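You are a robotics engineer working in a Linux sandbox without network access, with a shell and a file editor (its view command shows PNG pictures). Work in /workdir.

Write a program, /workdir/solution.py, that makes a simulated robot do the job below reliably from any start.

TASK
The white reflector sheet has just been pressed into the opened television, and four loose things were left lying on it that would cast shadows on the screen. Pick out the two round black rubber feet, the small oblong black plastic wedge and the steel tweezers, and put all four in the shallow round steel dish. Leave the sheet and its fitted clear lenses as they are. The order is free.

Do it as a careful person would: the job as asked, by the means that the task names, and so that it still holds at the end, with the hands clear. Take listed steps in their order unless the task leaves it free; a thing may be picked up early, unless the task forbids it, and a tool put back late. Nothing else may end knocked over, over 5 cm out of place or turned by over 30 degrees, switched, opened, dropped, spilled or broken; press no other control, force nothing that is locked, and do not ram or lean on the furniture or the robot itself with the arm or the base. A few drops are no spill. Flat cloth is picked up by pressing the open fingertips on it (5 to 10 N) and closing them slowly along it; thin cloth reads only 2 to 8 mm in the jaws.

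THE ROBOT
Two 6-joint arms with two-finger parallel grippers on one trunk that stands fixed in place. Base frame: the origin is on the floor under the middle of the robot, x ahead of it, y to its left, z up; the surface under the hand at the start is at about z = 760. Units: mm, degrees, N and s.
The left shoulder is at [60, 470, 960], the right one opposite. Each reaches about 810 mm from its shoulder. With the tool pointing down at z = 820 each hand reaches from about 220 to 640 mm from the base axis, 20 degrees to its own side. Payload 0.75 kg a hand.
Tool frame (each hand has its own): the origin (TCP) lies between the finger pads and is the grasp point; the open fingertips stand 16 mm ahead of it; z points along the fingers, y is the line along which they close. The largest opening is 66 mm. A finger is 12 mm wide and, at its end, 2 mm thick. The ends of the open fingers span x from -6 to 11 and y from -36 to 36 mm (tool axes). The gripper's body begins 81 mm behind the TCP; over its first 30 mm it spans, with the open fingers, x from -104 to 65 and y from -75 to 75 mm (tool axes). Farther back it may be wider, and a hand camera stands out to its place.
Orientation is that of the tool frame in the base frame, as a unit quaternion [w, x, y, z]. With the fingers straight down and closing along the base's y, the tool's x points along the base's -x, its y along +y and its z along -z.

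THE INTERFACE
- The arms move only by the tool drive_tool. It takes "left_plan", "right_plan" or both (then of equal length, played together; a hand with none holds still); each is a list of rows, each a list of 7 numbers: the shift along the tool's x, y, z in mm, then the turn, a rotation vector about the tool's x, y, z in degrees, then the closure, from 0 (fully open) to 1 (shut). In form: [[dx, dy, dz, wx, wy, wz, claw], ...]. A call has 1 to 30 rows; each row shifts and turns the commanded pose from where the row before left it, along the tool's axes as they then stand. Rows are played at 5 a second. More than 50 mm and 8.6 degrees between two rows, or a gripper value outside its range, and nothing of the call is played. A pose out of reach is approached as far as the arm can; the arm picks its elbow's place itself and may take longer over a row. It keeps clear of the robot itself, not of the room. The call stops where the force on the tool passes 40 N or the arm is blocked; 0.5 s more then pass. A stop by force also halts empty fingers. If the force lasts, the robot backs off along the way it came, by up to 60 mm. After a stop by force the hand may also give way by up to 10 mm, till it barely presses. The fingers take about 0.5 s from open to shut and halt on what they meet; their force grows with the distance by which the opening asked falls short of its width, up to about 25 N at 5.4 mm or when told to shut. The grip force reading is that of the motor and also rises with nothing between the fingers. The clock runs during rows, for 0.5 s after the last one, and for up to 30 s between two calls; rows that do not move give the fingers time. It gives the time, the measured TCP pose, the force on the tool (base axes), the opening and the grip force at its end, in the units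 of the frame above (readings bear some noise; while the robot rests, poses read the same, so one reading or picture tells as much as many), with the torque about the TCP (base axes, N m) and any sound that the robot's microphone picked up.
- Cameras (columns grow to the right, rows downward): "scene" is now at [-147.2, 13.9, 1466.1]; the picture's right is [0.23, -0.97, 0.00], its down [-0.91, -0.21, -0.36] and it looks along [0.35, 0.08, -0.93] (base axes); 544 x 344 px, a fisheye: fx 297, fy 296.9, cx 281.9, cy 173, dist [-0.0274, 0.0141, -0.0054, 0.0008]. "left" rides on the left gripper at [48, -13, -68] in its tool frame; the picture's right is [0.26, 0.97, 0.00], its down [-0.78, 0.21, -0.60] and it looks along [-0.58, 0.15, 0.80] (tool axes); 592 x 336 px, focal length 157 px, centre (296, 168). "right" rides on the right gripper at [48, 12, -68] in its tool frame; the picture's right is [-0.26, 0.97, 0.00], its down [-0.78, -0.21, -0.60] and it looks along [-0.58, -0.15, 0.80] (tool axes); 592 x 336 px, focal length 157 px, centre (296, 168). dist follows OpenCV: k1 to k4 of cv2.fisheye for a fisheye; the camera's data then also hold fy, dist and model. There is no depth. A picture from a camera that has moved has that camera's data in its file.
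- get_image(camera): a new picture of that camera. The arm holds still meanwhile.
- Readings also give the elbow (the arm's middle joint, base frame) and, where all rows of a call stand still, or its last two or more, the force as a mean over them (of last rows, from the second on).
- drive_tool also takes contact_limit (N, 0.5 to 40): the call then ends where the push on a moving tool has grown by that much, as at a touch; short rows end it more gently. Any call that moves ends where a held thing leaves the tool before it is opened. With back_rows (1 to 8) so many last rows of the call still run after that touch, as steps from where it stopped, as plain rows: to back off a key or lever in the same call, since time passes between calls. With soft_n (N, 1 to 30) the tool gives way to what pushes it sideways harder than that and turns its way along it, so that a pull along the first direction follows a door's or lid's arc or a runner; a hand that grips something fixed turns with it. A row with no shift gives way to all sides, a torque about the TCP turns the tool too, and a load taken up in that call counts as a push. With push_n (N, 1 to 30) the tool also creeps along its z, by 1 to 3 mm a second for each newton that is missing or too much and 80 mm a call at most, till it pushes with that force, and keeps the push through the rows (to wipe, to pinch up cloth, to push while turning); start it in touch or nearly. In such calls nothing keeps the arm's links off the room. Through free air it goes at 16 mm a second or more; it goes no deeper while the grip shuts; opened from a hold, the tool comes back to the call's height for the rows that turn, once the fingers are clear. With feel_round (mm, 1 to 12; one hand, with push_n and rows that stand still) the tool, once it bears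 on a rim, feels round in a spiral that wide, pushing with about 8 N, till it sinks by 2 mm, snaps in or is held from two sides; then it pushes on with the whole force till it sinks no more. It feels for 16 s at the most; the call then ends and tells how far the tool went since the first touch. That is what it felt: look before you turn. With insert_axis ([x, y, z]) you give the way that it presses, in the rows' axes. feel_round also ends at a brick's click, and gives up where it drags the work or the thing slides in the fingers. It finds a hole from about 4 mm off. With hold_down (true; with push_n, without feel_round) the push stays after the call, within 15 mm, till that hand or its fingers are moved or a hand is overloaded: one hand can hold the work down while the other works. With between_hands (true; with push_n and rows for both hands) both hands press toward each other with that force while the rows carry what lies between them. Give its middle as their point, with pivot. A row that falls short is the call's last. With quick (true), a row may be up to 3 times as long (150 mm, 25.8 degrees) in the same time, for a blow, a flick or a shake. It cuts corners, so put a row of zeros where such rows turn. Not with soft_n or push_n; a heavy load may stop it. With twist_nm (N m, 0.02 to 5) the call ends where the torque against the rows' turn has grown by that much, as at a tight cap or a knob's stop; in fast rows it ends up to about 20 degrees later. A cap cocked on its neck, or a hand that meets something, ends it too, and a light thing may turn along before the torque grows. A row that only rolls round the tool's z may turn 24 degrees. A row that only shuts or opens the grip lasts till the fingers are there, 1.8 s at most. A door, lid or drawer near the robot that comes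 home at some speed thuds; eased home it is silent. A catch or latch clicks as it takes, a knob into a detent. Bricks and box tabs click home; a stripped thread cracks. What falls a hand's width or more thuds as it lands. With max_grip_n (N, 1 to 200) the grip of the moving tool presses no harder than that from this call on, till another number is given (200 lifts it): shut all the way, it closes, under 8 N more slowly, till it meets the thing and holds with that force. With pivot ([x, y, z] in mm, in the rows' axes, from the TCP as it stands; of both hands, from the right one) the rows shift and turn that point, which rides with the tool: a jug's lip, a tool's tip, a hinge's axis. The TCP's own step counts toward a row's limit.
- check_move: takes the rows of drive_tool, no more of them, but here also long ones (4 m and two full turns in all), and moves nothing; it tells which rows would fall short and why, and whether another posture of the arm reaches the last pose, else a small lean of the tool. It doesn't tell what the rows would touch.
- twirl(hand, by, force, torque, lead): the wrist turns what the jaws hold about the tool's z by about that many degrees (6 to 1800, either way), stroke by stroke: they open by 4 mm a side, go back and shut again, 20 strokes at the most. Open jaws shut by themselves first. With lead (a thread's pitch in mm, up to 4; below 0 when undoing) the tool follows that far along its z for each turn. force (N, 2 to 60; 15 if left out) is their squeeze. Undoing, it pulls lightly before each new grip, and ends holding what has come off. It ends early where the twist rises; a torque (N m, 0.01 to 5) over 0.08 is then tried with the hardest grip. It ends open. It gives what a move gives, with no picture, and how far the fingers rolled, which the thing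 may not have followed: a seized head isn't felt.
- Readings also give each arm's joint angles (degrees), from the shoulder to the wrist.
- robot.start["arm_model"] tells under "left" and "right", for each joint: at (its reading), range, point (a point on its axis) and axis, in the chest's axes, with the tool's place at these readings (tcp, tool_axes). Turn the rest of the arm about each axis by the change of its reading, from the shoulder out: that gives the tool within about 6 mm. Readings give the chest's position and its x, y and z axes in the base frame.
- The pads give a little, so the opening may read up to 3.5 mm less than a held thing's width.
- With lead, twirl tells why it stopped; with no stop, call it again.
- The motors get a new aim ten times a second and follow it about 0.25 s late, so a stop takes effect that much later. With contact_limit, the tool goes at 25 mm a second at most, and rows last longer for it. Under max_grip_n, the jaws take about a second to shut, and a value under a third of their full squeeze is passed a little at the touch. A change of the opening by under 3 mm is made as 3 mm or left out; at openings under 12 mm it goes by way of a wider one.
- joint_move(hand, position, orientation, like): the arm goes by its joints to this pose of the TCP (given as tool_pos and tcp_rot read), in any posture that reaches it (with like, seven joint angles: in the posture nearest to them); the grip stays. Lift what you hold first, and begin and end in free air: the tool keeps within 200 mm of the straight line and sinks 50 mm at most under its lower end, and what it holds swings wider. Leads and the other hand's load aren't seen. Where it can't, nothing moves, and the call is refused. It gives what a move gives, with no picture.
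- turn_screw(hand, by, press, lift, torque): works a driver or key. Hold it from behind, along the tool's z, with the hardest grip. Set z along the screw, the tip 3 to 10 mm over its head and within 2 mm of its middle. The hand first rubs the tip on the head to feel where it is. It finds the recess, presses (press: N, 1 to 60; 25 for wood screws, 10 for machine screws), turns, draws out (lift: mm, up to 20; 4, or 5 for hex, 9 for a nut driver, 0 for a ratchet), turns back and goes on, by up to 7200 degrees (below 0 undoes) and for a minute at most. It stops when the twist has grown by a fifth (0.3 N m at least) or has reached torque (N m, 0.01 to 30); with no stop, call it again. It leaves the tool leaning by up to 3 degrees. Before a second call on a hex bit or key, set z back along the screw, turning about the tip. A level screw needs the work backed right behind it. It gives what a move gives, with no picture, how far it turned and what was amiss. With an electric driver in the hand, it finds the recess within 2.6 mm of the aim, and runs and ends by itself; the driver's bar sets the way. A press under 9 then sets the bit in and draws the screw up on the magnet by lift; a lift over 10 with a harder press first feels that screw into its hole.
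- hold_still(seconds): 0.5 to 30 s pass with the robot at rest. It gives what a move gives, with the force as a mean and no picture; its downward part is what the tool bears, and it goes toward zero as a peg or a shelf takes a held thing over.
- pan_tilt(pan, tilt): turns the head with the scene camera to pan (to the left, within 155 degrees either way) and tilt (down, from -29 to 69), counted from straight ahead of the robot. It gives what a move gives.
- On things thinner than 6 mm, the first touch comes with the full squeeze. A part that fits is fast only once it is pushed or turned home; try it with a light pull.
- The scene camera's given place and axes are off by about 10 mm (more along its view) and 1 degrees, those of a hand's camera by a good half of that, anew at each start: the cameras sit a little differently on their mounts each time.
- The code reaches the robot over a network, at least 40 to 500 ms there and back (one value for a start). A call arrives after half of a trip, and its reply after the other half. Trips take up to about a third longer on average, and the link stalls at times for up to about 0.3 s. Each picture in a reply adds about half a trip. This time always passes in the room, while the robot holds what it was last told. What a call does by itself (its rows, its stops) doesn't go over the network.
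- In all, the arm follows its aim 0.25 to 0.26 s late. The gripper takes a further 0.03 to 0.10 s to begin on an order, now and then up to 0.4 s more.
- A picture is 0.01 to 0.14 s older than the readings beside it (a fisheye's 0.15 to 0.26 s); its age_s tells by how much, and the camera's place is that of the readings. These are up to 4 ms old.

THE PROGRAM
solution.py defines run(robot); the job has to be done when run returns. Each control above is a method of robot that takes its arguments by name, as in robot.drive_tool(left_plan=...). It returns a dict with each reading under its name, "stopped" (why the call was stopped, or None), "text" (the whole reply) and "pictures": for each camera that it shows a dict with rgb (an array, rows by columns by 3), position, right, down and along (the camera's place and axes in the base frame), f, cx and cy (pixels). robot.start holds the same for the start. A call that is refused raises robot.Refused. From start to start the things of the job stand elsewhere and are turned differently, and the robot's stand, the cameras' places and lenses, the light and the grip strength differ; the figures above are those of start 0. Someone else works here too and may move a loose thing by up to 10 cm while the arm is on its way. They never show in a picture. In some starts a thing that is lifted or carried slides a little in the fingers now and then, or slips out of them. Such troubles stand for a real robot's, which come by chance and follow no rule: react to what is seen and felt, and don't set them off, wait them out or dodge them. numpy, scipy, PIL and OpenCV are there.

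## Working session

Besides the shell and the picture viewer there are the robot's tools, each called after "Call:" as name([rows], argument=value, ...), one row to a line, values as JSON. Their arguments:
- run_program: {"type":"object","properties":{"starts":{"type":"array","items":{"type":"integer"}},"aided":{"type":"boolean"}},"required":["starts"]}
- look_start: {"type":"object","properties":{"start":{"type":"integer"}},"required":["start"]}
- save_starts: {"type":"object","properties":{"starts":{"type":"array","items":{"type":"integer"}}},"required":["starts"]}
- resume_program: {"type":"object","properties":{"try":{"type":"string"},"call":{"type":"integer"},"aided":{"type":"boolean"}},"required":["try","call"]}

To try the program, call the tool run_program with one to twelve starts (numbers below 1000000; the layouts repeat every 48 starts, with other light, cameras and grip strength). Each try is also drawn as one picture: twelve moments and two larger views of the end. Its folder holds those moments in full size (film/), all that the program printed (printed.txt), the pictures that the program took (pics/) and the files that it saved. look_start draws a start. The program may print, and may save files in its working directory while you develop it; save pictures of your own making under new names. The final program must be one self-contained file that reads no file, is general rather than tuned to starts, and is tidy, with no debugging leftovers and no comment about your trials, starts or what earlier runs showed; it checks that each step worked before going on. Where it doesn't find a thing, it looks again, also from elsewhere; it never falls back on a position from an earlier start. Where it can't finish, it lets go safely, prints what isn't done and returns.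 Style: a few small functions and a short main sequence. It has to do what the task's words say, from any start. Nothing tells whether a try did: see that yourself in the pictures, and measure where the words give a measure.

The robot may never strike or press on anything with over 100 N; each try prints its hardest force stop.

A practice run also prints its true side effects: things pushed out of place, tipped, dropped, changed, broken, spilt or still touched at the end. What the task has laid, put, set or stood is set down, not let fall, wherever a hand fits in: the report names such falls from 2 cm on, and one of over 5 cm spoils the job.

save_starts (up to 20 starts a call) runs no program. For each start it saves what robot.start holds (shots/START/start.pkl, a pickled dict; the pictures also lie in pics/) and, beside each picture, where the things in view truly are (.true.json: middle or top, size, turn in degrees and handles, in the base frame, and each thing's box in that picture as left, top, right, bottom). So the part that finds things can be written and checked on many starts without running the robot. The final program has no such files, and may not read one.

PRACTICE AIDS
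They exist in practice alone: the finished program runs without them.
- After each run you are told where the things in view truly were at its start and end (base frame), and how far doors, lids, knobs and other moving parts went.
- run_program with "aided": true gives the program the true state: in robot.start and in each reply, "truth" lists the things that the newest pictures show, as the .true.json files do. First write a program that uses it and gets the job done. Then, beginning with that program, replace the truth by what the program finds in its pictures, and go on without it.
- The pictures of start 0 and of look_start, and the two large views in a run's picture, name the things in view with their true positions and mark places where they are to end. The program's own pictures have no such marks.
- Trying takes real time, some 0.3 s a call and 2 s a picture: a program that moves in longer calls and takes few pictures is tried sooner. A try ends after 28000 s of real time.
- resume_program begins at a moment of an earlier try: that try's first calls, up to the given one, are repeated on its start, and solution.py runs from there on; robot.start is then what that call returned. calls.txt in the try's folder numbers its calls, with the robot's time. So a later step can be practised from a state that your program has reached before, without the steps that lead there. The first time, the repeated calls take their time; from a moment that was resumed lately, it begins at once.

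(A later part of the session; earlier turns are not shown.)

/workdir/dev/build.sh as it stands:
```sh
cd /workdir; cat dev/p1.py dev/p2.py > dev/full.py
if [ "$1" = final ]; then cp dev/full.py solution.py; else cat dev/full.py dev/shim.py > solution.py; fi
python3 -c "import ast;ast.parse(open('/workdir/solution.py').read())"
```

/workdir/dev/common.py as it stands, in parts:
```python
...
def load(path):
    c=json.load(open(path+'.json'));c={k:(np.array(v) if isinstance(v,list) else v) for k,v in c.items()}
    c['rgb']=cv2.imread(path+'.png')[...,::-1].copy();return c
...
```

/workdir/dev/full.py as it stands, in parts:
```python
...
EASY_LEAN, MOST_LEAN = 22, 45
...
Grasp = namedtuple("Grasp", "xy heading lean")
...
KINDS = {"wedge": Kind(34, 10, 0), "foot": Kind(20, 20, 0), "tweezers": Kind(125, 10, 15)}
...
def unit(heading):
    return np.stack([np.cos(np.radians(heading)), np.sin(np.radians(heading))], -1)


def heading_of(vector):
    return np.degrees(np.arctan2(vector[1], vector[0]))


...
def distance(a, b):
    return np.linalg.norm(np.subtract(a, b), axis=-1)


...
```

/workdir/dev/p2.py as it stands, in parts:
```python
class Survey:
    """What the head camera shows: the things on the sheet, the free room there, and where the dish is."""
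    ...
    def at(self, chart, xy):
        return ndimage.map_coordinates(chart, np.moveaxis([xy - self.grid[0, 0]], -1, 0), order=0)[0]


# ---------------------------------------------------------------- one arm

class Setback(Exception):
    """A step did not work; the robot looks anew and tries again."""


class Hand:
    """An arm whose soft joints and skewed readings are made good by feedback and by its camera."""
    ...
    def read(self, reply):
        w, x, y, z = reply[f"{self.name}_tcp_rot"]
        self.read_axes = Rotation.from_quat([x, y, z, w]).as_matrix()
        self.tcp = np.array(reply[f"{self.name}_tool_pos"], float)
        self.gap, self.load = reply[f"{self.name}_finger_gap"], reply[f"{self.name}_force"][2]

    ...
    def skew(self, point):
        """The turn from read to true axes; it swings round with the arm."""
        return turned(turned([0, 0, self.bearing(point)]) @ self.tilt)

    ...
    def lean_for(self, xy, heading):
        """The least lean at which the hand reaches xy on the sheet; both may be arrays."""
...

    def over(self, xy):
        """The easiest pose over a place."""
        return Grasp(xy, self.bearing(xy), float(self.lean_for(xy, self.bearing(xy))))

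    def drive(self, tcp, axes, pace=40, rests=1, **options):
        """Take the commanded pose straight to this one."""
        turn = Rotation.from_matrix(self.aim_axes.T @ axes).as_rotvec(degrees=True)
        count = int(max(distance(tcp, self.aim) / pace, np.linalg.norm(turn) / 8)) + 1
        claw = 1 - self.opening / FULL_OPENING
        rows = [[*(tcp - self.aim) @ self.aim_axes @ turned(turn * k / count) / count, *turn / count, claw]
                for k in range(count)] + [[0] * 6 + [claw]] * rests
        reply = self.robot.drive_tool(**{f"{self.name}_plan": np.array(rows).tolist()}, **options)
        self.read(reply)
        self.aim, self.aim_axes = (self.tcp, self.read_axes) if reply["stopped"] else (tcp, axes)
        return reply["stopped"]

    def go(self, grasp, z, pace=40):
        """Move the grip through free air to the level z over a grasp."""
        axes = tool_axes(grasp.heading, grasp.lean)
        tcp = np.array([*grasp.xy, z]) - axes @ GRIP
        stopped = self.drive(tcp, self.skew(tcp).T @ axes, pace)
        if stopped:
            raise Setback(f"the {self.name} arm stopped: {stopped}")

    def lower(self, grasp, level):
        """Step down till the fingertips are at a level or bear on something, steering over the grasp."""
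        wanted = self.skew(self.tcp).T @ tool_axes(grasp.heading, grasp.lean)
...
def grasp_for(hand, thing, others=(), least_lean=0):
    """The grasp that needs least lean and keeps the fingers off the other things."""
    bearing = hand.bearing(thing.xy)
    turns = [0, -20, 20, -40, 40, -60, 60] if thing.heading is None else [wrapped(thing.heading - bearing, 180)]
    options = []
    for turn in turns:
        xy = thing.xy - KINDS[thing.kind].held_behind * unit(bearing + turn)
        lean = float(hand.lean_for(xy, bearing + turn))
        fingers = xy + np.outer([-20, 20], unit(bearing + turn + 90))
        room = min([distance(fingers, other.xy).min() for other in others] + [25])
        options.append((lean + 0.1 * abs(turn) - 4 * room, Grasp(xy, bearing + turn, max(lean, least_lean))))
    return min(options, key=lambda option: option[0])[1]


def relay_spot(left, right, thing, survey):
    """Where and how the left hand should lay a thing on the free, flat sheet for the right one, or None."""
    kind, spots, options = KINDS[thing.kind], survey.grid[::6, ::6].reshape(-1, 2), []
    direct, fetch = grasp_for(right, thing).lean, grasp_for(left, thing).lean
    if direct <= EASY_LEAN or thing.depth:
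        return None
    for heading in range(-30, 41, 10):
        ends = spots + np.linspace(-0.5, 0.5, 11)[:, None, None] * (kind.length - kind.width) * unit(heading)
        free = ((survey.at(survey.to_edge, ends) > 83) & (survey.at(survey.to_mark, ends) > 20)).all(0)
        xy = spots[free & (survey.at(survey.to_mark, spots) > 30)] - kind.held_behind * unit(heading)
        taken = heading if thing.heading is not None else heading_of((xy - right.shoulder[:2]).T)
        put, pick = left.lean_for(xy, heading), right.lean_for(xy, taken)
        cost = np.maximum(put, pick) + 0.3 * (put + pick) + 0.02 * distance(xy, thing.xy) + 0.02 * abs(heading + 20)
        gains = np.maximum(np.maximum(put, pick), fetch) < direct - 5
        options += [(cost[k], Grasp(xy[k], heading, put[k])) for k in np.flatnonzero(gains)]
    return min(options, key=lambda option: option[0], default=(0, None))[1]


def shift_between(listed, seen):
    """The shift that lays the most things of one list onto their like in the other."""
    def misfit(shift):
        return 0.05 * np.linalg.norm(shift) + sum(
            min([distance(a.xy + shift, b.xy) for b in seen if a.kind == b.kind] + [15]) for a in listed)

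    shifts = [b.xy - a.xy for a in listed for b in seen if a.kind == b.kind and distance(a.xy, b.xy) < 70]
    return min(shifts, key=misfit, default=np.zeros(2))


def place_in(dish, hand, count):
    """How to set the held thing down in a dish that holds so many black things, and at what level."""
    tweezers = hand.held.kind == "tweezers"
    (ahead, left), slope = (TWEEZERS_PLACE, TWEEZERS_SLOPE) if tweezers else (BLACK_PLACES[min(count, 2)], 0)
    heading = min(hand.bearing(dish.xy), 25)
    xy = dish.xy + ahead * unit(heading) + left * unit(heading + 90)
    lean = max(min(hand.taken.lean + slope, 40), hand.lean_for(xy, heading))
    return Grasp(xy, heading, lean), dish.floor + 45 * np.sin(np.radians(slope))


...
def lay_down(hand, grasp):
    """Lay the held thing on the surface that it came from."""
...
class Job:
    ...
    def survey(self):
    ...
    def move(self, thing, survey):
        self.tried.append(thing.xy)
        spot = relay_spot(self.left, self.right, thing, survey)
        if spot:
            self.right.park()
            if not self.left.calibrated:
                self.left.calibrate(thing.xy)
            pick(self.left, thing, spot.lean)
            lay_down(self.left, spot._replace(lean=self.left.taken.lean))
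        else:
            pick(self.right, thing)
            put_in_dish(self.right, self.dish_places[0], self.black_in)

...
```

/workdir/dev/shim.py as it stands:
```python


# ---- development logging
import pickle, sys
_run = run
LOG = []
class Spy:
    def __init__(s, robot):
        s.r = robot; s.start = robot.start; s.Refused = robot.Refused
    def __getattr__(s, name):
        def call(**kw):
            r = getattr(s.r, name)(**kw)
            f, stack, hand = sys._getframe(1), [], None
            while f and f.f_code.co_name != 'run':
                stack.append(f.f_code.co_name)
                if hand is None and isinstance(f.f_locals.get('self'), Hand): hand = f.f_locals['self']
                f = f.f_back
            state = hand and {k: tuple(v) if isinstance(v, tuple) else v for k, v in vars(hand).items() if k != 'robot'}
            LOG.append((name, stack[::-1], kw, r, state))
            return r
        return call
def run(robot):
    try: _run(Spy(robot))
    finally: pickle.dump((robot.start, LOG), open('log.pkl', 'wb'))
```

```bash
cd /workdir; python3 dev/lg.py 021_start3 556 590 | cut -c1-190; python3 - <<'E'
import pickle
st,L=pickle.load(open('runs/021_start3/log.pkl','rb'))
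for i in (560,562,570,575,576,577,578,579,581):
    r=L[i][3]
    if L[i][0]=='drive_tool': print(i,r['right_joint angles'],r['text'][:260].replace('\n',' | '))
print([j['range'] for j in st['arm_model']['right']['joints']] if 'joints' in st['arm_model']['right'] else st['arm_model']['right'])
print(L[575][4]['taken'])
E
```

```text
556 727 r move/pick/rise [438.9  64.9 862.3] lag [ -0.5  -5.9 -27.5] r [-2.1  0.9 -0.1] F [ 2.   1.2 -9.6] g 8.9  
557 731 r move/put_in_dish/hover_over_dish/views_round/go [ 443.  -333.5  869.9] lag [ 1.1  1.2 -7.7] r [0.4 0.4 0.1] F [15.1  6.9 -5.8] g 8.4  
558 PIC right move/put_in_dish/hover_over_dish/views_round/look 775.1 D[440,-337,774] F[454,-320,770] F[424,-322,770] T[448,-332,847]
559 734 r move/put_in_dish/go [ 449.1 -334.5  856.1] lag [-0.5  1.7 -4.2] r [-1.1  3.9  0.3] F [14.3  6.1 -6.6] g 8.4  
560 734 r move/put_in_dish/lower [ 449.5 -334.6  856.4] lag [-1.1  2.8 14.4] r [-1.4  5.   0.5] F [10.5  3.3 -2.8] g 8.4  
561 735 r move/put_in_dish/lower [ 450.3 -334.7  857.1] lag [-0.9  3.9 33.7] r [-1.6  6.1  0.8] F [ 8.9  1.3 -2.3] g 8.4  
562 PIC right move/put_in_dish/look 775.1 W[442,-355,770] D[440,-337,774] F[454,-320,770] F[424,-322,770] T[468,-333,843]
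563 737 r move/put_in_dish/set_down/lower [ 451.1 -335.5  857.7] lag [-1.5  1.  59.3] r [-1.7  7.2  0.2] F [ 7.5 -0.9 -0.4] g 8.4  
564 739 r move/put_in_dish/set_down/touch [ 452.3 -335.7  855.9] lag [-0.3  0.8 10. ] r [-1.9  6.7  0.1] F [ 1.5 -2.3  1.5] g 8.4  
565 741 r move/put_in_dish/set_down/touch [ 451.5 -335.3  848.9] lag [-1.1  1.2 10. ] r [-2.1  7.2  0.4] F [-2.2  1.   1.4] g 8.4  
566 743 r move/put_in_dish/set_down/touch [ 450.3 -338.3  839. ] lag [-2.3 -1.8 10. ] r [-1.7  6.3  0.2] F [1.3 2.6 4.8] g 8.4  
567 745 r move/put_in_dish/set_down/touch [ 449.5 -338.   830.5] lag [-3.1 -1.5 10. ] r [-1.8  6.3 -0. ] F [2.3 1.6 6.7] g 8.4  
568 747 r move/put_in_dish/set_down/touch [ 448.1 -337.9  822.6] lag [-4.5 -1.4 10. ] r [-1.7  6.3  0.1] F [1.9 1.8 7.1] g 8.4  
569 749 r move/put_in_dish/set_down/touch [ 447.9 -338.3  815.3] lag [-4.7 -1.8 10. ] r [-1.6  6.2 -0. ] F [3.8 0.7 7.6] g 8.4  
570 750 r move/put_in_dish/set_down/touch [ 447.3 -338.3  806.7] lag [-5.3 -1.8 10. ] r [-1.6  6.2 -0. ] F [4.7 1.  8.6] g 8.4  
571 752 r move/put_in_dish/set_down/touch [ 446.5 -338.6  798.8] lag [-6.1 -2.1 10. ] r [-1.6  6.2 -0. ] F [ 4.8 -0.3  6.9] g 8.4  
572 754 r move/put_in_dish/set_down/touch [ 447.5 -337.7  795.6] lag [-5.1 -1.2 10. ] r [-1.3  5.8  0.1] F [ 1.6  2.1 10. ] g 8.4  
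573 756 r move/put_in_dish/set_down/touch [ 447.1 -337.6  795.3] lag [-5.5 -1.1 10. ] r [-1.4  5.8  0.3] F [0.2 2.  8.7] g 8.4  
574 757 r move/put_in_dish/set_down/touch [ 446.7 -337.6  795.1] lag [-5.9 -1.1  6.8] r [-1.5  5.8  0.4] F [0.6 1.8 2.1] g 8.4  
575 759 r move/put_in_dish/let_go/fingers [ 446.2 -337.6  794.7] lag [-6.4 -1.1  6.4] r [-1.5  5.9  0.5] F [0.9 1.9 3.5] g 18.6  
576 760 r move/put_in_dish/let_go/rise [ 448.7 -337.   802.4] lag [-13.1  -3.7 -11.5] r [-2.3  8.5  0.4] F [ -2.2  -2.1 -11.3] g 18.6  
577 762 r move/put_in_dish/let_go/rise [ 455.2 -334.7  860.1] lag [ -6.6  -1.4 -17.6] r [-2.1  8.   0. ] F [ 2.4 -4.7 -5.7] g 18.6  
578 763 r move/put_in_dish/let_go/rise [ 456.1 -334.9  865.6] lag [ -5.7  -1.6 -18.2] r [-2.3  7.6  0.1] F [ 2.8 -4.1 -4.9] g 18.6  
579 764 r survey/clear_hands/clear/park/go [ 456.3 -334.7  866.3] lag [ 125.4   -5.2 -136.2] r [ 17.2 -36.7  -7.4] F [ 3.7 -3.4 -3.7] g 65.6  
580 PIC scene survey None W[443,-358,770] D[440,-337,774] F[454,-320,770] F[424,-322,770] T[462,-333,781]
581 767 r check_dish/hover_over_dish/views_round/go [ 624.5 -329.7  849.5] lag [182.6   5.  -28.1] r [ 17.6 -37.8  -7.2] F [-16.8  -2.    3.5] g 65.6  
582 PIC right check_dish/hover_over_dish/views_round/look 775.1 D[440,-337,774] T[462,-333,781]
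583 770 r check_dish/hover_over_dish/views_round/go [ 580.5 -338.   802.5] lag [195.1  16.7 -75.1] r [ 17.8 -37.   -7.1] F [ 9.5  1.  -6.8] g 65.6  
584 PIC right check_dish/hover_over_dish/views_round/look 775.1 D[439,-337,774] T[462,-333,781]
585 772 r check_dish/hover_over_dish/views_round/go [ 609.1 -278.3  849.3] lag [187.2  -0.2 -28.3] r [ 17.4 -37.1  -7.4] F [-12.6  -4.6  -1. ] g 65.6  
586 PIC right check_dish/hover_over_dish/views_round/look 775.1 D[439,-336,774] T[462,-333,781]
587 774 r check_dish/hover_over_dish/views_round/go [ 668.1 -324.8  889. ] lag [169.6 -10.2  11.4] r [ 17.9 -37.7  -7.3] F [-20.9  -2.8   0.4] g 65.6  
588 PIC right check_dish/hover_over_dish/views_round/look 775.1 D[439,-336,774] T[462,-333,781]
589 777 r check_dish/hover_over_dish/views_round/go [ 638.9 -386.2  830.8] lag [176.9   5.  -46.8] r [ 18.  -36.4  -7.3] F [14.6 -0.1 -4. ] g 65.6  
590 PIC right check_dish/hover_over_dish/views_round/look 775.1 D[439,-336,774] T[462,-333,781]
560 [18.3, 8.3, 0.0, 132.2, 34.8, 3.3, -37.9] time: 734.5 | left_tool_pos: [295.6, 379.9, 1003.7] | left_tcp_rot: [0.018, 0.181, 0.983, 0.021] | left_force: [3.6, -1.8, -1.2] | left_ft_torque: [-0.01, -0.01, 0.03] | left_finger_gap: 65.6 | left_finger_force: 0.1 | left_joint angles: [23.2, -20.1, 0.0, 121.4, -2.8, 77.2
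570 [18.0, 17.2, 0.0, 135.2, 171.6, 11.0, -174.4] time: 750.5 | left_tool_pos: [295.5, 380.0, 1004.2] | left_tcp_rot: [0.019, 0.181, 0.983, 0.021] | left_force: [2.1, -1.6, -0.9] | left_mean force: [2.14, -1.21, -0.3] | left_ft_torque: [-0.02, 0.01, 0.02] | left_finger_gap: 65.6 | left_finger_force: 0.1 | left_joint angles: 
575 [18.0, 19.7, 0.0, 135.5, 172.1, 14.1, -175.5] time: 759.0 | left_tool_pos: [295.5, 379.7, 1004.3] | left_tcp_rot: [0.019, 0.181, 0.983, 0.021] | left_force: [1.4, -1.0, -0.7] | left_mean force: [1.84, -0.73, -0.36] | left_ft_torque: [0.01, 0.01, 0.01] | left_finger_gap: 65.6 | left_finger_force: 0.1 | left_joint angles: 
576 [18.0, 18.5, 0.0, 135.5, 172.0, 13.7, -175.1] time: 759.9 | left_tool_pos: [295.5, 379.6, 1004.3] | left_tcp_rot: [0.02, 0.181, 0.983, 0.02] | left_force: [1.9, -0.3, -0.1] | left_ft_torque: [0.03, 0.01, 0.04] | left_finger_gap: 65.6 | left_finger_force: 0.1 | left_joint angles: [23.1, -20.3, 0.0, 121.4, -2.8, 77.3, 2.
577 [18.2, 8.4, 0.0, 133.2, 139.1, 2.4, -141.7] time: 761.7 | left_tool_pos: [295.5, 379.7, 1004.4] | left_tcp_rot: [0.02, 0.181, 0.983, 0.02] | left_force: [2.4, -0.5, -0.5] | left_ft_torque: [-0.01, -0.03, 0.03] | left_finger_gap: 65.6 | left_finger_force: 0.1 | left_joint angles: [23.1, -20.3, 0.0, 121.4, -2.8, 77.3, 
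578 [18.2, 7.6, 0.0, 133.0, 127.6, 1.8, -130.4] time: 762.9 | left_tool_pos: [295.5, 379.7, 1004.4] | left_tcp_rot: [0.02, 0.181, 0.983, 0.02] | left_force: [2.0, -1.5, -1.0] | left_ft_torque: [0.01, -0.03, 0.03] | left_finger_gap: 65.6 | left_finger_force: 0.2 | left_joint angles: [23.1, -20.3, 0.0, 121.4, -2.8, 77.3, 2
579 [18.2, 7.5, 0.0, 133.0, 125.0, 1.7, -127.7] time: 764.4 | left_tool_pos: [295.5, 379.7, 1004.4] | left_tcp_rot: [0.02, 0.181, 0.983, 0.02] | left_force: [1.5, -0.5, -0.6] | left_ft_torque: [0.0, -0.04, 0.03] | left_finger_gap: 65.6 | left_finger_force: 0.1 | left_joint angles: [23.1, -20.3, 0.0, 121.4, -2.8, 77.3, 2.
581 [12.1, 32.5, 0.0, 94.8, 25.9, 12.7, -24.9] time: 767.1 | left_tool_pos: [295.5, 379.7, 1004.5] | left_tcp_rot: [0.02, 0.181, 0.983, 0.02] | left_force: [1.2, -0.4, -0.7] | left_ft_torque: [0.01, 0.0, 0.0] | left_finger_gap: 65.6 | left_finger_force: 0.0 | left_joint angles: [23.1, -20.3, 0.0, 121.4, -2.8, 77.3, 2.8]
{'at': [41.64, 11.55, 0.0, 80.74, 0.09, 88.33, 41.5], 'range': [[-175.0, 175.0], [-104.0, 70.0], [0.0, 0.0], [2.0, 178.0], [-175.0, 175.0], [-105.0, 126.0], [-175.0, 175.0]], 'point': [[60.0, -470.0, -48.1], [60.0, -470.0, 0.0], [60.0, -470.0, 0.0], [148.5, -391.3, 282.0], [297.8, -258.5, 274.0], [372.5, -192.1, 270.0], [371.6, -192.8, 165.3]], 'axis': [[0.0, 0.0, 1.0], [-0.6644, 0.7473, 0.0], [0.0, 0.0, 0.0], [-0.6644, 0.7473, 0.0], [0.7467, 0.6639, -0.04], [-0.6644, 0.7474, 0.0015], [-0.0091, -0.0061, -0.9999]], 'slides': [False, False, False, False, False, False, False], 'tcp': [370.8, -193.4, 70.3], 'tool_axes': [[-1.0, -0.0015, 0.0083], [-0.0016, 1.0, -0.0061], [-0.0083, -0.0061, -0.9999]]}
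(array([438.90250811,  65.46867004]), np.float64(39.70271037007367), 25.0)
```

```bash
cd /workdir; python3 - <<'E'
import pickle,numpy as np,glob,collections
st,L=pickle.load(open('runs/021_start3/log.pkl','rb'))
r=L[579][3];print({k:v for k,v in r.items() if k not in('text','pictures','truth') and not k.startswith('left')});print(r['text'][-500:])
C=collections.Counter()
import re
for f in sorted(glob.glob('runs/0[12]*/log.pkl')):
    try: st,L=pickle.load(open(f,'rb'))
    except Exception: continue
    m=[(abs(e[3][e[4]['name']+'_joint angles'][5]),i) for i,e in enumerate(L) if e[0]=='drive_tool' and e[4]]
    if m: print(f[5:-8],min(m),end=' ')
    for e in L:
        if e[0]=='drive_tool':
            for line in e[3]['text'].split('\n'):
                if not re.match(r'(time|left_|right_|chest|head pan)',line): C[re.sub(r'[-\d.]+','#',line)[:200]]+=1
print();[print(v,k) for k,v in C.most_common()]
E
```

```text
{'stopped': None, 'time': 764.4, 'right_tool_pos': [456.3, -334.7, 866.3], 'right_tcp_rot': [0.341, -0.174, 0.922, 0.058], 'right_force': [3.7, -3.4, -3.7], 'right_ft_torque': [0.35, -0.12, 0.18], 'right_finger_gap': 65.6, 'right_finger_force': 0.0, 'right_joint angles': [18.2, 7.5, 0.0, 133.0, 125.0, 1.7, -127.7], 'right_elbow': [152.9, -439.1, 1249.7], 'right hand out of reach, approached as far as the arm can': "row 1 (row 1: the arm can't take that pose from this posture; short by 25.0 mm and 7.0 degrees)", "right joints allow a turn about the tool's z of": [310.0, -110.0], 'chest position': [0.1, -0.1, 960.1], 'chest axes': [[1.0, 0.0, 0.0], [0.0, 1.0, 0.0], [0.0, 0.0, 1.0]], 'head pan, tilt': [-4.9, 55.0]}
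.18]
right_finger_gap: 65.6
right_finger_force: 0.0
right_joint angles: [18.2, 7.5, 0.0, 133.0, 125.0, 1.7, -127.7]
right_elbow: [152.9, -439.1, 1249.7]
right hand out of reach, approached as far as the arm can: row 1 (row 1: the arm can't take that pose from this posture; short by 25.0 mm and 7.0 degrees)
right joints allow a turn about the tool's z of: [310.0, -110.0]
chest position: [0.1, -0.1, 960.1]
chest axes: [[1.0, 0.0, 0.0], [0.0, 1.0, 0.0], [0.0, 0.0, 1.0]]
head pan, tilt: [-4.9, 55.0]
017_start0 (45.3, 56) 017_start1 (48.9, 246) 017_start14 (43.1, 55) 017_start2 (48.4, 247) 018_start1 (7.5, 126) 018_start14 (48.0, 12) 018_start2 (6.0, 334) 018_start3 (0.6, 232) 018_start4 (24.7, 47) 018_start5 (31.9, 88) 019_start1 (48.2, 84) 019_start2 (47.2, 84) 019_start3 (48.7, 84) 019_start5 (50.3, 39) 021_start3 (1.6, 564) 
1337 left joints allow a turn about the tool's z of: [#, #]
1242 right joints allow a turn about the tool's z of: [#, #]
10 right hand out of reach, approached as far as the arm can: row # (row #: the arm can't take that pose from this posture; short by # mm and # degrees)
1 stopped in row # (right hand): the held thing left the tool; the commanded pose is now the measured one
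1 right hand out of reach, approached as far as the arm can: row # (row #: joint # at its end (# is at the shoulder); short by # mm and # degrees)
```

```bash
cd /workdir; python3 - <<'E'
s=open('dev/p2.py').read()
s=s.replace('''        self.read(reply)
        self.aim, self.aim_axes = (self.tcp, self.read_axes) if reply["stopped"] else (tcp, axes)
        return reply["stopped"]
''','''        self.read(reply)
        stopped = reply["stopped"] or "out of reach" in reply["text"] and "out of reach"
        self.aim, self.aim_axes = (self.tcp, self.read_axes) if stopped else (tcp, axes)
        return stopped

    def swing_to(self, tcp, axes):
        """Go by the joints into the arm's usual posture: the way out for a wrist that has flipped."""
        x, y, z, w = Rotation.from_matrix(axes).as_quat().tolist()
        reply = self.robot.joint_move(hand=self.name, position=tcp.tolist(), orientation=[w, x, y, z],
                                      like=self.robot.start[f"{self.name}_joint angles"])
        self.read(reply)
        self.aim, self.aim_axes = (self.tcp, self.read_axes) if reply["stopped"] else (tcp, axes)
        return reply["stopped"]
''')
s=s.replace('''        stopped = self.drive(tcp, self.skew(tcp).T @ axes, pace)
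        if stopped:
''','''        stopped = self.drive(tcp, self.skew(tcp).T @ axes, pace)
        if stopped == "out of reach":
            stopped = self.swing_to(tcp, self.skew(tcp).T @ axes)
        if stopped:
''')
s=s.replace('''    def over(self, xy):''','''    def most_lean(self, xy):
        """The lean up to which the wrist stays bent near the table; straightened, it would flip."""
        return min(0.077 * distance(xy, self.shoulder[:2]) - 8, MOST_LEAN)

    def over(self, xy):''')
s=s.replace("lean = max(min(hand.taken.lean + slope, 40), hand.lean_for(xy, heading))","lean = max(min(hand.taken.lean + slope, hand.most_lean(xy)), hand.lean_for(xy, heading))")
s=s.replace('''        options.append((lean + 0.1 * abs(turn) - 4 * room, Grasp(xy, bearing + turn, max(lean, least_lean))))
''','''        grasp = Grasp(xy, bearing + turn, max(lean, min(least_lean, hand.most_lean(xy))))
        options.append((lean + 0.1 * abs(turn) - 4 * room, grasp))
''')
s=s.replace('''        taken = heading if thing.heading is not None else heading_of((xy - right.shoulder[:2]).T)
        put, pick = left.lean_for(xy, heading), right.lean_for(xy, taken)
''','''        bearing = heading_of((xy - right.shoulder[:2]).T)
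        put = left.lean_for(xy, heading)
        pick = right.lean_for(xy + 15 * unit(bearing), bearing if thing.heading is None else heading)
''')
s=s.replace("lay_down(self.left, spot._replace(lean=self.left.taken.lean))","lay_down(self.left, spot._replace(lean=max(spot.lean, self.left.taken.lean)))")
open('dev/p2.py','w').write(s)
E
sh dev/build.sh; cat > dev/t_relay.py <<'E'
import sys,pickle,json;sys.path.insert(0,'dev');from full import *
np.set_printoptions(precision=0,suppress=True,linewidth=200)
class R: pass
for s in map(int,sys.argv[1:]):
    st=pickle.load(open(f'shots/{s}/start.pkl','rb'));S=Survey(st['pictures']['scene'],[0,0])
    T=[t for t in json.load(open(f'shots/{s}/pics/000_scene.true.json'))['things']]
    tw=[t['centre'] for t in T if t['name']=='steel tweezers'][0];tv=[t['centre'] for t in T if t['name']=='opened television'][0]
    S=Survey(st['pictures']['scene'],tw[:2]-[t for t in S.things if t.kind=='tweezers'][0].xy)
    r=R();r.start=st;l,rt=Hand(r,'left'),Hand(r,'right');out=[]
    for t in sorted(S.things,key=lambda t:t.xy[1]):
        sp=relay_spot(l,rt,t,S);d=grasp_for(rt,t).lean
        o=f'{t.kind[0]}{d:.0f}'
        if sp:
            t2=t._replace(xy=sp.xy+KINDS[t.kind].held_behind*unit(sp.heading),heading=None if t.heading is None else sp.heading)
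            o+=f'>L{grasp_for(l,t).lean:.0f} {sp.xy} h{sp.heading} put{sp.lean:.0f} pick{grasp_for(rt,t2).lean:.0f}'
        out.append(o)
        im=None
    print(s,np.array(tv[:2]),' | '.join(out))
E
python3 dev/t_relay.py $(seq 0 23)
```

```text
0 [450. 248.] w16 | f23>L2 [396. -10.] h-30 put5 pick1 | f33>L0 [396. -10.] h-30 put5 pick1 | t90
1 [450. 198.] w1 | f12 | f21 | t90
2 [450. 198.] w0 | f12 | f21 | t90
3 [450. 198.] w4 | f14 | f22 | t90>L0 [391. 130.] h40 put0 pick37
4 [450. 248.] w18 | f24>L2 [402. -10.] h-30 put6 pick2 | f34>L0 [402. -10.] h-30 put6 pick2 | t90
5 [450. 198.] w1 | f13 | f21 | t90
6 [450. 248.] w17 | f23>L2 [402. -10.] h-30 put6 pick2 | f33>L0 [402. -10.] h-30 put6 pick2 | t90
7 [400. 299.] w18 | f27>L0 [348.  32.] h-20 put0 pick3 | f38>L0 [348.  32.] h-20 put0 pick3 | t90>L0 [469.  82.] h40 put0 pick35
8 [450. 298.] w37>L2 [402.  38.] h40 put0 pick13 | f37>L0 [402.  32.] h-20 put0 pick11 | f90>L0 [402.  32.] h-20 put0 pick11 | t90Traceback (most recent call last):
  File "/workdir/dev/t_relay.py", line 7, in <module>
    tw=[t['centre'] for t in T if t['name']=='steel tweezers'][0];tv=[t['centre'] for t in T if t['name']=='opened television'][0]
       ~~~~~~~~~~~~~~~~~~~~~~~~~~~~~~~~~~~~~~~~~~~~~~~~~~~~~~~^^^
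IndexError: list index out of range
```

```bash
cd /workdir; cat > dev/t_relay.py <<'E'
import sys,pickle,json;sys.path.insert(0,'dev');from full import *
np.set_printoptions(precision=0,suppress=True,linewidth=200)
class R: pass
for s in map(int,sys.argv[1:]):
    st=pickle.load(open(f'shots/{s}/start.pkl','rb'));S=Survey(st['pictures']['scene'],[0,0])
    T=json.load(open(f'shots/{s}/pics/000_scene.true.json'))['things']
    k,tw=[(t['name'].split()[-1],t['centre']) for t in T if t['name'] in('steel tweezers','black plastic wedge')][0]
    S=Survey(st['pictures']['scene'],tw[:2]-[t for t in S.things if t.kind==k][0].xy)
    r=R();r.start=st;l,rt=Hand(r,'left'),Hand(r,'right');out=[];free=S.to_mark>0
    for t in sorted(S.things,key=lambda t:t.xy[1]):
        sp=relay_spot(l,rt,t,S);d=grasp_for(rt,t).lean
        o=f'{t.kind[0]}{d:.0f}'
        if sp:
            t2=t._replace(xy=sp.xy+KINDS[t.kind].held_behind*unit(sp.heading),heading=None if t.heading is None else sp.heading)
            o+=f'>L{grasp_for(l,t).lean:.0f} {sp.xy} h{sp.heading} put{sp.lean:.0f} pick{grasp_for(rt,t2).lean:.0f}'
        out.append(o)
        free|=distance(S.grid,t.xy)<24;S.to_mark=ndimage.distance_transform_edt(free)
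    print(s,t.xy,' | '.join(out))
E
python3 dev/t_relay.py $(seq 0 23)
```

```text
0 [436. 139.] w14 | f22 | f32>L0 [390. -10.] h-30 put4 pick0 | t90>L0 [423. -10.] h0 put16 pick8
1 [435.  90.] w0 | f11 | f20 | t90>L0 [389. -26.] h-30 put8 pick0
2 [437.  91.] w0 | f12 | f20 | t90>L0 [383. -20.] h-30 put6 pick0
3 [427.  90.] w0 | f11 | f19 | t90>L0 [388. -17.] h-20 put6 pick0
4 [433. 139.] w16 | f22 | f32>L0 [396. -10.] h-30 put5 pick1 | t90>L0 [423.   5.] h10 put13 pick11
5 [436.  88.] w0 | f11 | f20 | t90>L0 [389. -26.] h-30 put8 pick0
6 [436. 139.] w15 | f22 | f32>L0 [396.   2.] h-30 put2 pick3 | t90>L0 [424.  21.] h20 put8 pick14
7 [387. 191.] w17 | f27>L0 [348.  32.] h-20 put0 pick3 | f38>L0 [348.  32.] h-20 put0 pick3 | t90>L0 [373.  58.] h40 put0 pick13
8 [430. 192.] w34>L0 [390.  38.] h40 put0 pick11 | f35>L0 [390.  32.] h-20 put0 pick9 | f90>L0 [390.  32.] h-20 put0 pick9 | t90>L0 [415.  58.] h40 put0 pick20
9 [482. 143.] w34>L24 [408.  44.] h40 put0 pick15 | f32>L11 [438.  -4.] h-30 put11 pick9 | f42>L3 [438.  -4.] h-30 put11 pick9 | t90>L0 [465.  -4.] h0 put25 pick22
10 [437. 140.] w15 | f22 | f32>L0 [396. -10.] h-30 put5 pick1 | t90>L0 [424.  21.] h20 put8 pick14
11 [433. 194.] w36>L0 [396.  38.] h40 put0 pick12 | f35>L0 [390.  38.] h-20 put0 pick10 | f90>L0 [390.  38.] h-20 put0 pick10 | t90>L0 [415.  58.] h40 put0 pick20
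12 [436.  92.] w0 | f12 | f20 | t90>L0 [388. -17.] h-20 put6 pick0
13 [430. 140.] w14 | f22 | f32>L0 [390. -10.] h-30 put4 pick0 | t90>L0 [409.  22.] h40 put0 pick10
14 [487. 193.] w90>L12 [444.  50.] h40 put0 pick22 | f90>L2 [444.  32.] h-30 put4 pick18 | f90>L0 [444.  32.] h-30 put4 pick18 | t90>L0 [463.  76.] h40 put0 pick33
15 [431.  91.] w0 | f11 | f20 | t90>L0 [388. -17.] h-20 put6 pick0
16 [483. 138.] w37>L23 [414.  44.] h40 put0 pick16 | f32>L11 [444.  -4.] h-30 put12 pick10 | f41>L4 [444.  -4.] h-30 put12 pick10 | t90>L0 [447.  41.] h10 put5 pick30
17 [489.  92.] w17 | f21 | f30>L14 [402. -10.] h-30 put6 pick2 | t90>L0 [441. -10.] h0 put21 pick13
18 [436. 143.] w15 | f23>L2 [390. -10.] h-30 put4 pick0 | f33>L0 [390. -10.] h-30 put4 pick0 | t90>L0 [409.  22.] h40 put0 pick10
19 [482. 189.] w90>L12 [438.  50.] h40 put0 pick21 | f90>L2 [444.  32.] h-30 put4 pick18 | f90>L0 [444.  32.] h-30 put4 pick18 | t90>L0 [463.  70.] h40 put0 pick31
20 [490. 192.] w90 | f90>L3 [462.  38.] h-30 put6 pick22 | f90>L0 [462.  38.] h-30 put6 pick22 | t90
21 [386. 149.] w3 | f15 | f25>L0 [348.   2.] h-20 put0 pick0 | t90>L0 [365.  -5.] h30 put0 pick0
22 [386. 194.] w18 | f27>L0 [342.  32.] h-20 put0 pick2 | f38>L0 [342.  32.] h-20 put0 pick2 | t90>L0 [367.  58.] h40 put0 pick12
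23 [437. 140.] w16 | f23>L2 [396. -10.] h-30 put5 pick1 | f32>L0 [396. -10.] h-30 put5 pick1 | t90>L0 [415.  28.] h40 put0 pick12
```

```bash
cd /workdir; python3 - <<'E'
s=open('dev/p2.py').read()
a=s.index('def relay_spot');b=s.index('def shift_between')
s=s[:a]+'''def relay_spot(left, right, thing, survey):
    """Where and how the left hand should lay a thing on the free, flat sheet for the right one, or None."""
    kind, spots, options = KINDS[thing.kind], survey.grid[::6, ::6].reshape(-1, 2), []
    direct, fetch = grasp_for(right, thing).lean, grasp_for(left, thing).lean
    if direct <= EASY_LEAN or thing.depth:
        return None
    for heading in range(-30, 61, 10):
        room = survey.room(spots, heading, kind)
        xy, cramped = spots[room > -8] - kind.held_behind * unit(heading), np.maximum(-room[room > -8], 0)
        bearing = heading_of((xy - right.shoulder[:2]).T)
        exact, farther = (right.lean_for(xy + slack * unit(bearing), bearing if thing.heading is None else heading)
                          for slack in (0, 15))
        put, pick = left.lean_for(xy, heading), np.minimum(farther, exact + 30)
        lean = np.maximum(put, pick)
        cost = lean + 0.3 * (put + pick) + 3 * cramped + 0.02 * (distance(xy, thing.xy) + abs(heading + 20))
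        options += [(cost[k], Grasp(xy[k], heading, put[k])) for k in np.flatnonzero(lean.clip(fetch) < direct - 5)]
    return min(options, key=lambda option: option[0], default=(0, None))[1]


'''+s[b:]
s=s.replace('''[xy - self.grid[0, 0]], -1, 0), order=0)[0]
''','''[xy - self.grid[0, 0]], -1, 0), order=0)[0]

    def room(self, spots, heading, kind):
        """How far a thing laid at each spot, and the fingers, stay off the sheet's slopes and what is on it."""
        line = spots + np.linspace(-0.5, 0.5, 11)[:, None, None] * (kind.length - kind.width) * unit(heading)
        along = np.minimum(self.at(self.to_edge, line) - 83, self.at(self.to_mark, line) - 20).min(0)
        return np.minimum(along, self.at(self.to_mark, spots) - 30)
''')
open('dev/p2.py','w').write(s)
E
sh dev/build.sh; python3 dev/t_relay.py 0 1 7 8 9 14 16 17 19 20
```

```text
0 [436. 139.] w14 | f22 | f32>L0 [390. -10.] h-30 put4 pick0 | t90>L0 [400.  19.] h60 put0 pick8
1 [435.  90.] w0 | f11 | f20 | t90>L0 [389. -26.] h-30 put8 pick0
7 [387. 191.] w17 | f27>L0 [348.  32.] h-20 put0 pick3 | f38>L0 [348.  32.] h-20 put0 pick3 | t90>L0 [368.  63.] h50 put0 pick13
8 [430. 192.] w34>L0 [390.  38.] h60 put0 pick10 | f35>L0 [390.  32.] h-20 put0 pick9 | f90>L0 [390.  32.] h-20 put0 pick9 | t90>L0 [400.  67.] h60 put0 pick19
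9 [482. 143.] w34>L24 [402.  44.] h60 put0 pick14 | f32>L11 [438.  -4.] h-30 put11 pick9 | f42>L3 [438.  -4.] h-30 put11 pick9 | t90>L0 [436.  45.] h20 put0 pick24
14 [487. 193.] w90>L12 [444.  50.] h50 put0 pick22 | f90>L2 [444.  32.] h-30 put4 pick18 | f90>L0 [444.  32.] h-30 put4 pick18 | t90>L0 [458.  69.] h50 put0 pick29
16 [483. 138.] w37>L23 [414.  44.] h40 put0 pick16 | f32>L11 [444.  -4.] h-30 put12 pick10 | f41>L4 [444.  -4.] h-30 put12 pick10 | t90>L0 [447.  41.] h10 put5 pick30
17 [489.  92.] w17 | f21 | f30>L14 [402. -10.] h-30 put6 pick2 | t90>L0 [441. -10.] h0 put21 pick13
19 [482. 189.] w90>L12 [438.  44.] h40 put1 pick20 | f90>L2 [438.  32.] h-20 put3 pick17 | f90>L0 [438.  32.] h-20 put3 pick17 | t90>L0 [454.  67.] h60 put0 pick28
20 [490. 192.] w90>L12 [462.  80.] h60 put0 pick32 | f90>L3 [462.  38.] h-30 put6 pick22 | f90>L0 [462.  38.] h-30 put6 pick22 | t90>L0 [478.  85.] h60 put0 pick37
```

Call:
run_program(starts=[3,0,7,9,20,2], aided=true)

```text
start 3: the program ran to its end; ended at 287 s after 225 calls; force stops 0; side effects: none; picture: runs/022_start3/film.png
truly, at the start (base frame, mm): black plastic wedge middle [441.0, -50.0, 777.0], turned -83.0 degrees; steel screw dish middle [439.0, -335.0, 774.0], turned 61.0 degrees; rubber foot middle [450.0, 0.0, 776.0], turned -90.0 degrees; rubber foot middle [450.0, 40.0, 775.0], turned -87.0 degrees; steel tweezers middle [439.0, 92.0, 773.0], turned -4.0 degrees; sprung leg of the steel tweezers middle [438.0, 92.0, 776.0], turned to 3.4 degrees (shut 0.0, open 4.0); red probe of the LED tester middle [600.0, -272.0, 766.0], turned -98.0 degrees; white reflector sheet middle [451.0, 199.0, 782.0], its own corners [[251.0, 548.0, 809.0], [251.0, -148.0, 809.0], [652.0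, -148.0, 808.0], [652.0, 548.0, 808.0]], 100% lying open; opened television middle [450.0, 198.0, 788.0], turned -90.0 degrees; black probe of the LED tester middle [630.0, -272.0, 766.0], turned -98.0 degrees
truly, at the end (base frame, mm): black plastic wedge middle [443.0, -356.0, 770.0], turned -162.0 degrees; steel screw dish middle [440.0, -332.0, 774.0], turned 60.0 degrees; rubber foot middle [454.0, -320.0, 770.0], turned -120.0 degrees; rubber foot middle [424.0, -321.0, 770.0], turned -116.0 degrees; steel tweezers middle [465.0, -328.0, 781.0], turned 21.0 degrees; sprung leg of the steel tweezers middle [464.0, -329.0, 785.0], turned to 3.4 degrees (shut 0.0, open 4.0); white reflector sheet middle [452.0, 201.0, 782.0], its own corners [[251.0, 549.0, 808.0], [252.0, -147.0, 808.0], [653.0, -146.0, 809.0], [652.0, 549.0, 809.0]], 100% lying open; opened television middle [450.0, 199.0, 788.0], turned -90.0 degrees; black lead of the multimeter middle [399.0, 588.0, 746.0]; red lead of the multimeter middle [439.0, 590.0, 758.0]; red probe of the LED tester middle [600.0, -272.0, 766.0], turned -98.0 degrees; black probe of the LED tester middle [630.0, -272.0, 766.0], turned -98.0 degrees
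truly, parts that move: sprung leg of the steel tweezers turns from 0 (shut) to 4 (open) degrees: 3.4 at the start, 2.1 to 3.6 on the way, 3.4 at the end; top drawer of the chest slides from 0 (shut) to 380 (open) mm: 0 at the start, 0 to 0 on the way, 0 at the end; second drawer of the chest slides from 0 (shut) to 380 (open) mm: 0 at the start, 0 to 0 on the way, 0 at the end
All four things lie in the dish.

start 0: the program ran to its end; ended at 311 s after 264 calls; force stops 0; side effects: none; picture: runs/022_start0/film.png
truly, at the start (base frame, mm): black plastic wedge middle [441.0, 0.0, 777.0], turned -83.0 degrees; steel screw dish middle [464.0, -274.0, 774.0], turned 51.0 degrees; rubber foot middle [449.0, 49.0, 776.0], turned -91.0 degrees; rubber foot middle [450.0, 90.0, 775.0], turned -89.0 degrees; steel tweezers middle [439.0, 142.0, 773.0], turned -4.0 degrees; sprung leg of the steel tweezers middle [438.0, 142.0, 776.0], turned to 3.4 degrees (shut 0.0, open 4.0); white reflector sheet middle [451.0, 249.0, 782.0], its own corners [[251.0, 598.0, 809.0], [251.0, -98.0, 809.0], [652.0, -98.0, 808.0], [652.0, 598.0, 808.0]], 100% lying open; opened television middle [450.0, 248.0, 788.0], turned -90.0 degrees; red probe of the LED tester middle [600.0, -223.0, 766.0], turned -98.0 degrees; black probe of the LED tester middle [630.0, -223.0, 766.0], turned -98.0 degrees; heart pattern blanket middle [635.0, 143.0, 761.0], its own corners [[260.0, 633.0, 761.0], [260.0, -315.0, 761.0], [1010.0, -315.0, 761.0], [1010.0, 482.0, 761.0]], 100% lying open
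truly, at the end (base frame, mm): black plastic wedge middle [465.0, -298.0, 770.0], turned -157.0 degrees; steel screw dish middle [461.0, -279.0, 774.0], turned 50.0 degrees; rubber foot middle [475.0, -264.0, 770.0], turned -93.0 degrees; rubber foot middle [445.0, -267.0, 770.0], turned -18.0 degrees; steel tweezers middle [489.0, -269.0, 782.0], turned 25.0 degrees; sprung leg of the steel tweezers middle [488.0, -269.0, 785.0], turned to 3.4 degrees (shut 0.0, open 4.0); white reflector sheet middle [451.0, 250.0, 782.0], its own corners [[251.0, 599.0, 808.0], [251.0, -96.0, 809.0], [651.0, -97.0, 808.0], [652.0, 599.0, 808.0]], 100% lying open; opened television middle [450.0, 249.0, 788.0], turned -90.0 degrees; black lead of the multimeter middle [399.0, 638.0, 746.0]; red probe of the LED tester middle [600.0, -223.0, 766.0], turned -98.0 degrees; red lead of the multimeter middle [439.0, 639.0, 758.0]; black probe of the LED tester middle [630.0, -223.0, 766.0], turned -98.0 degrees
truly, parts that move: sprung leg of the steel tweezers turns from 0 (shut) to 4 (open) degrees: 3.4 at the start, 3.3 to 3.6 on the way, 3.4 at the end; top drawer of the chest slides from 0 (shut) to 380 (open) mm: 0 at the start, 0 to 0 on the way, 0 at the end
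All four things lie in the dish.

start 7: the program ran to its end; ended at 390 s after 320 calls; force stops 0; side effects: none; picture: runs/022_start7/film.png
truly, at the start (base frame, mm): black plastic wedge middle [391.0, 50.0, 777.0], turned -83.0 degrees; steel screw dish middle [352.0, -250.0, 774.0], turned -1.0 degrees; rubber foot middle [400.0, 100.0, 776.0], turned -90.0 degrees; rubber foot middle [400.0, 140.0, 775.0], turned -89.0 degrees; steel tweezers middle [389.0, 192.0, 773.0], turned -4.0 degrees; white reflector sheet middle [401.0, 299.0, 782.0], its own corners [[201.0, 648.0, 809.0], [201.0, -48.0, 809.0], [602.0, -48.0, 808.0], [602.0, 648.0, 808.0]], 100% lying open; opened television middle [400.0, 299.0, 788.0], turned -90.0 degrees; sprung leg of the steel tweezers middle [388.0, 192.0, 776.0], turned to 3.4 degrees (shut 0.0, open 4.0); heart pattern blanket middle [585.0, 193.0, 761.0], its own corners [[210.0, 683.0, 761.0], [210.0, -265.0, 761.0], [960.0, -265.0, 761.0], [960.0, 532.0, 761.0]], 100% lying open; black stand foot of the television middle [664.0, 429.0, 768.0], turned -164.0 degrees; red probe of the LED tester middle [550.0, -172.0, 766.0], turned -98.0 degrees; black probe of the LED tester middle [580.0, -172.0, 766.0], turned -98.0 degrees
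truly, at the end (base frame, mm): black plastic wedge middle [357.0, -268.0, 770.0], turned -155.0 degrees; steel screw dish middle [350.0, -247.0, 774.0], turned 0.0 degrees; rubber foot middle [364.0, -233.0, 770.0], turned -93.0 degrees; rubber foot middle [330.0, -235.0, 770.0], turned -85.0 degrees; steel tweezers middle [375.0, -237.0, 782.0], turned 24.0 degrees; sprung leg of the steel tweezers middle [374.0, -237.0, 785.0], turned to 3.4 degrees (shut 0.0, open 4.0); white reflector sheet middle [401.0, 301.0, 782.0], its own corners [[201.0, 650.0, 809.0], [201.0, -46.0, 809.0], [601.0, -46.0, 808.0], [601.0, 649.0, 808.0]], 100% lying open; opened television middle [400.0, 299.0, 788.0], turned -90.0 degrees; red probe of the LED tester middle [550.0, -172.0, 766.0], turned -98.0 degrees; black probe of the LED tester middle [580.0, -172.0, 766.0], turned -98.0 degrees; black lead of the multimeter middle [349.0, 688.0, 746.0]; heart pattern blanket middle [585.0, 193.0, 761.0], its own corners [[210.0, 683.0, 761.0], [211.0, -265.0, 761.0], [960.0, -265.0, 761.0], [960.0, 532.0, 761.0]], 100% lying open; black stand foot of the television middle [664.0, 429.0, 768.0], turned -164.0 degrees; white diffuser plate middle [585.0, -595.0, 761.0], turned 0.0 degrees
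truly, parts that move: sprung leg of the steel tweezers turns from 0 (shut) to 4 (open) degrees: 3.4 at the start, 3.1 to 3.6 on the way, 3.4 at the end
All four things lie in the dish.

start 9: the program ran to its end; ended at 424 s after 346 calls; force stops 0; side effects: none; picture: runs/022_start9/film.png
truly, at the start (base frame, mm): black plastic wedge middle [491.0, 0.0, 777.0], turned -83.0 degrees; steel screw dish middle [542.0, -270.0, 774.0], turned 153.0 degrees; rubber foot middle [500.0, 50.0, 776.0], turned -91.0 degrees; rubber foot middle [500.0, 90.0, 775.0], turned -87.0 degrees; sprung leg of the steel tweezers middle [488.0, 142.0, 776.0], turned to 3.4 degrees (shut 0.0, open 4.0); white reflector sheet middle [501.0, 249.0, 782.0], its own corners [[301.0, 598.0, 809.0], [301.0, -98.0, 809.0], [702.0, -98.0, 808.0], [702.0, 598.0, 808.0]], 100% lying open; opened television middle [500.0, 248.0, 788.0], turned -90.0 degrees; heart pattern blanket middle [685.0, 143.0, 761.0], its own corners [[310.0, 633.0, 761.0], [310.0, -315.0, 761.0], [1060.0, -315.0, 761.0], [1060.0, 482.0, 761.0]], 100% lying open
truly, at the end (base frame, mm): black plastic wedge middle [538.0, -291.0, 770.0], turned 21.0 degrees; steel screw dish middle [530.0, -268.0, 774.0], turned 154.0 degrees; rubber foot middle [517.0, -256.0, 770.0], turned -101.0 degrees; steel tweezers middle [551.0, -260.0, 781.0], turned 17.0 degrees; sprung leg of the steel tweezers middle [550.0, -261.0, 784.0], turned to 3.4 degrees (shut 0.0, open 4.0); white reflector sheet middle [503.0, 248.0, 782.0], its own corners [[301.0, 596.0, 808.0], [303.0, -99.0, 808.0], [704.0, -98.0, 809.0], [702.0, 598.0, 809.0]], 100% lying open; opened television middle [501.0, 248.0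, 788.0], turned -90.0 degrees; black lead of the multimeter middle [449.0, 638.0, 746.0]; red lead of the multimeter middle [489.0, 639.0, 758.0]; red probe of the LED tester middle [650.0, -222.0, 766.0], turned -98.0 degrees; black probe of the LED tester middle [680.0, -223.0, 766.0], turned -98.0 degrees
truly, parts that move: sprung leg of the steel tweezers turns from 0 (shut) to 4 (open) degrees: 3.4 at the start, 3 to 3.4 on the way, 3.4 at the end; top drawer of the chest slides from 0 (shut) to 380 (open) mm: 0 at the start, 0 to 0 on the way, 0 at the end
All four things lie in the dish.

start 20: the program ran to its end; ended at 470 s after 362 calls; force stops 0; side effects: none; picture: runs/022_start20/film.png
truly, at the start (base frame, mm): steel screw dish middle [532.0, -175.0, 774.0], turned -140.0 degrees; rubber foot middle [500.0, 100.0, 776.0], turned -90.0 degrees; rubber foot middle [500.0, 140.0, 775.0], turned -87.0 degrees; steel tweezers middle [489.0, 192.0, 773.0], turned -4.0 degrees; sprung leg of the steel tweezers middle [488.0, 192.0, 776.0], turned to 3.4 degrees (shut 0.0, open 4.0); white reflector sheet middle [501.0, 299.0, 782.0], its own corners [[301.0, 648.0, 809.0], [301.0, -48.0, 809.0], [702.0, -48.0, 808.0], [702.0, 648.0, 808.0]], 100% lying open; opened television middle [500.0, 298.0, 788.0], turned -90.0 degrees
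truly, at the end (base frame, mm): black plastic wedge middle [541.0, -200.0, 770.0], turned 15.0 degrees; steel screw dish middle [531.0, -177.0, 774.0], turned -142.0 degrees; rubber foot middle [546.0, -158.0, 770.0], turned -92.0 degrees; rubber foot middle [517.0, -164.0, 770.0], turned -87.0 degrees; steel tweezers middle [555.0, -170.0, 781.0], turned 25.0 degrees; white reflector sheet middle [502.0, 301.0, 782.0], its own corners [[301.0, 649.0, 808.0], [302.0, -46.0, 809.0], [702.0, -46.0, 808.0], [702.0, 650.0, 809.0]], 100% lying open; opened television middle [501.0, 299.0, 788.0], turned -90.0 degrees; sprung leg of the steel tweezers middle [554.0, -171.0, 784.0], turned to 3.4 degrees (shut 0.0, open 4.0); black lead of the multimeter middle [449.0, 688.0, 746.0]; red probe of the LED tester middle [650.0, -172.0, 766.0], turned -98.0 degrees; red lead of the multimeter middle [489.0, 690.0, 758.0]
truly, parts that move: sprung leg of the steel tweezers turns from 0 (shut) to 4 (open) degrees: 3.4 at the start, 2.7 to 3.6 on the way, 3.4 at the end; top drawer of the chest slides from 0 (shut) to 380 (open) mm: 0 at the start, 0 to 0 on the way, 0 at the end
Trying again: the tweezers is not in the right hand
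All four things lie in the dish.

start 2: the program ran to its end; ended at 267 s after 227 calls; force stops 0; side effects: none; picture: runs/022_start2/film.png
truly, at the start (base frame, mm): black plastic wedge middle [442.0, -50.0, 777.0], turned -82.0 degrees; steel screw dish middle [366.0, -301.0, 774.0], turned -99.0 degrees; rubber foot middle [450.0, 0.0, 776.0], turned -90.0 degrees; rubber foot middle [450.0, 40.0, 775.0], turned -88.0 degrees; steel tweezers middle [439.0, 92.0, 773.0], turned -4.0 degrees; red probe of the LED tester middle [600.0, -272.0, 766.0], turned -98.0 degrees; black probe of the LED tester middle [630.0, -272.0, 766.0], turned -98.0 degrees; sprung leg of the steel tweezers middle [438.0, 92.0, 776.0], turned to 3.4 degrees (shut 0.0, open 4.0); white reflector sheet middle [451.0, 199.0, 782.0], its own corners [[251.0, 548.0, 809.0], [251.0, -148.0, 809.0], [652.0, -148.0, 808.0], [652.0, 548.0, 808.0]], 100% lying open; opened television middle [450.0, 198.0, 788.0], turned -90.0 degrees
truly, at the end (base frame, mm): black plastic wedge middle [379.0, -326.0, 771.0], turned -151.0 degrees; steel screw dish middle [375.0, -311.0, 774.0], turned -97.0 degrees; rubber foot middle [383.0, -291.0, 770.0], turned -107.0 degrees; rubber foot middle [353.0, -301.0, 770.0], turned -98.0 degrees; steel tweezers middle [395.0, -300.0, 781.0], turned 25.0 degrees; sprung leg of the steel tweezers middle [394.0, -300.0, 784.0], turned to 3.4 degrees (shut 0.0, open 4.0); white reflector sheet middle [452.0, 200.0, 782.0], its own corners [[251.0, 549.0, 808.0], [252.0, -147.0, 808.0], [652.0, -147.0, 809.0], [652.0, 549.0, 809.0]], 100% lying open; opened television middle [450.0, 199.0, 788.0], turned -90.0 degrees; black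 lead of the multimeter middle [399.0, 588.0, 746.0]; red lead of the multimeter middle [439.0, 590.0, 758.0]; red probe of the LED tester middle [600.0, -272.0, 766.0], turned -98.0 degrees; black probe of the LED tester middle [630.0, -272.0, 766.0], turned -98.0 degrees
truly, parts that move: sprung leg of the steel tweezers turns from 0 (shut) to 4 (open) degrees: 3.4 at the start, 3.3 to 3.4 on the way, 3.4 at the end; top drawer of the chest slides from 0 (shut) to 380 (open) mm: 0 at the start, 0 to 0 on the way, 0 at the end; second drawer of the chest slides from 0 (shut) to 380 (open) mm: 0 at the start, 0 to 0 on the way, 0 at the end
All four things lie in the dish.
```

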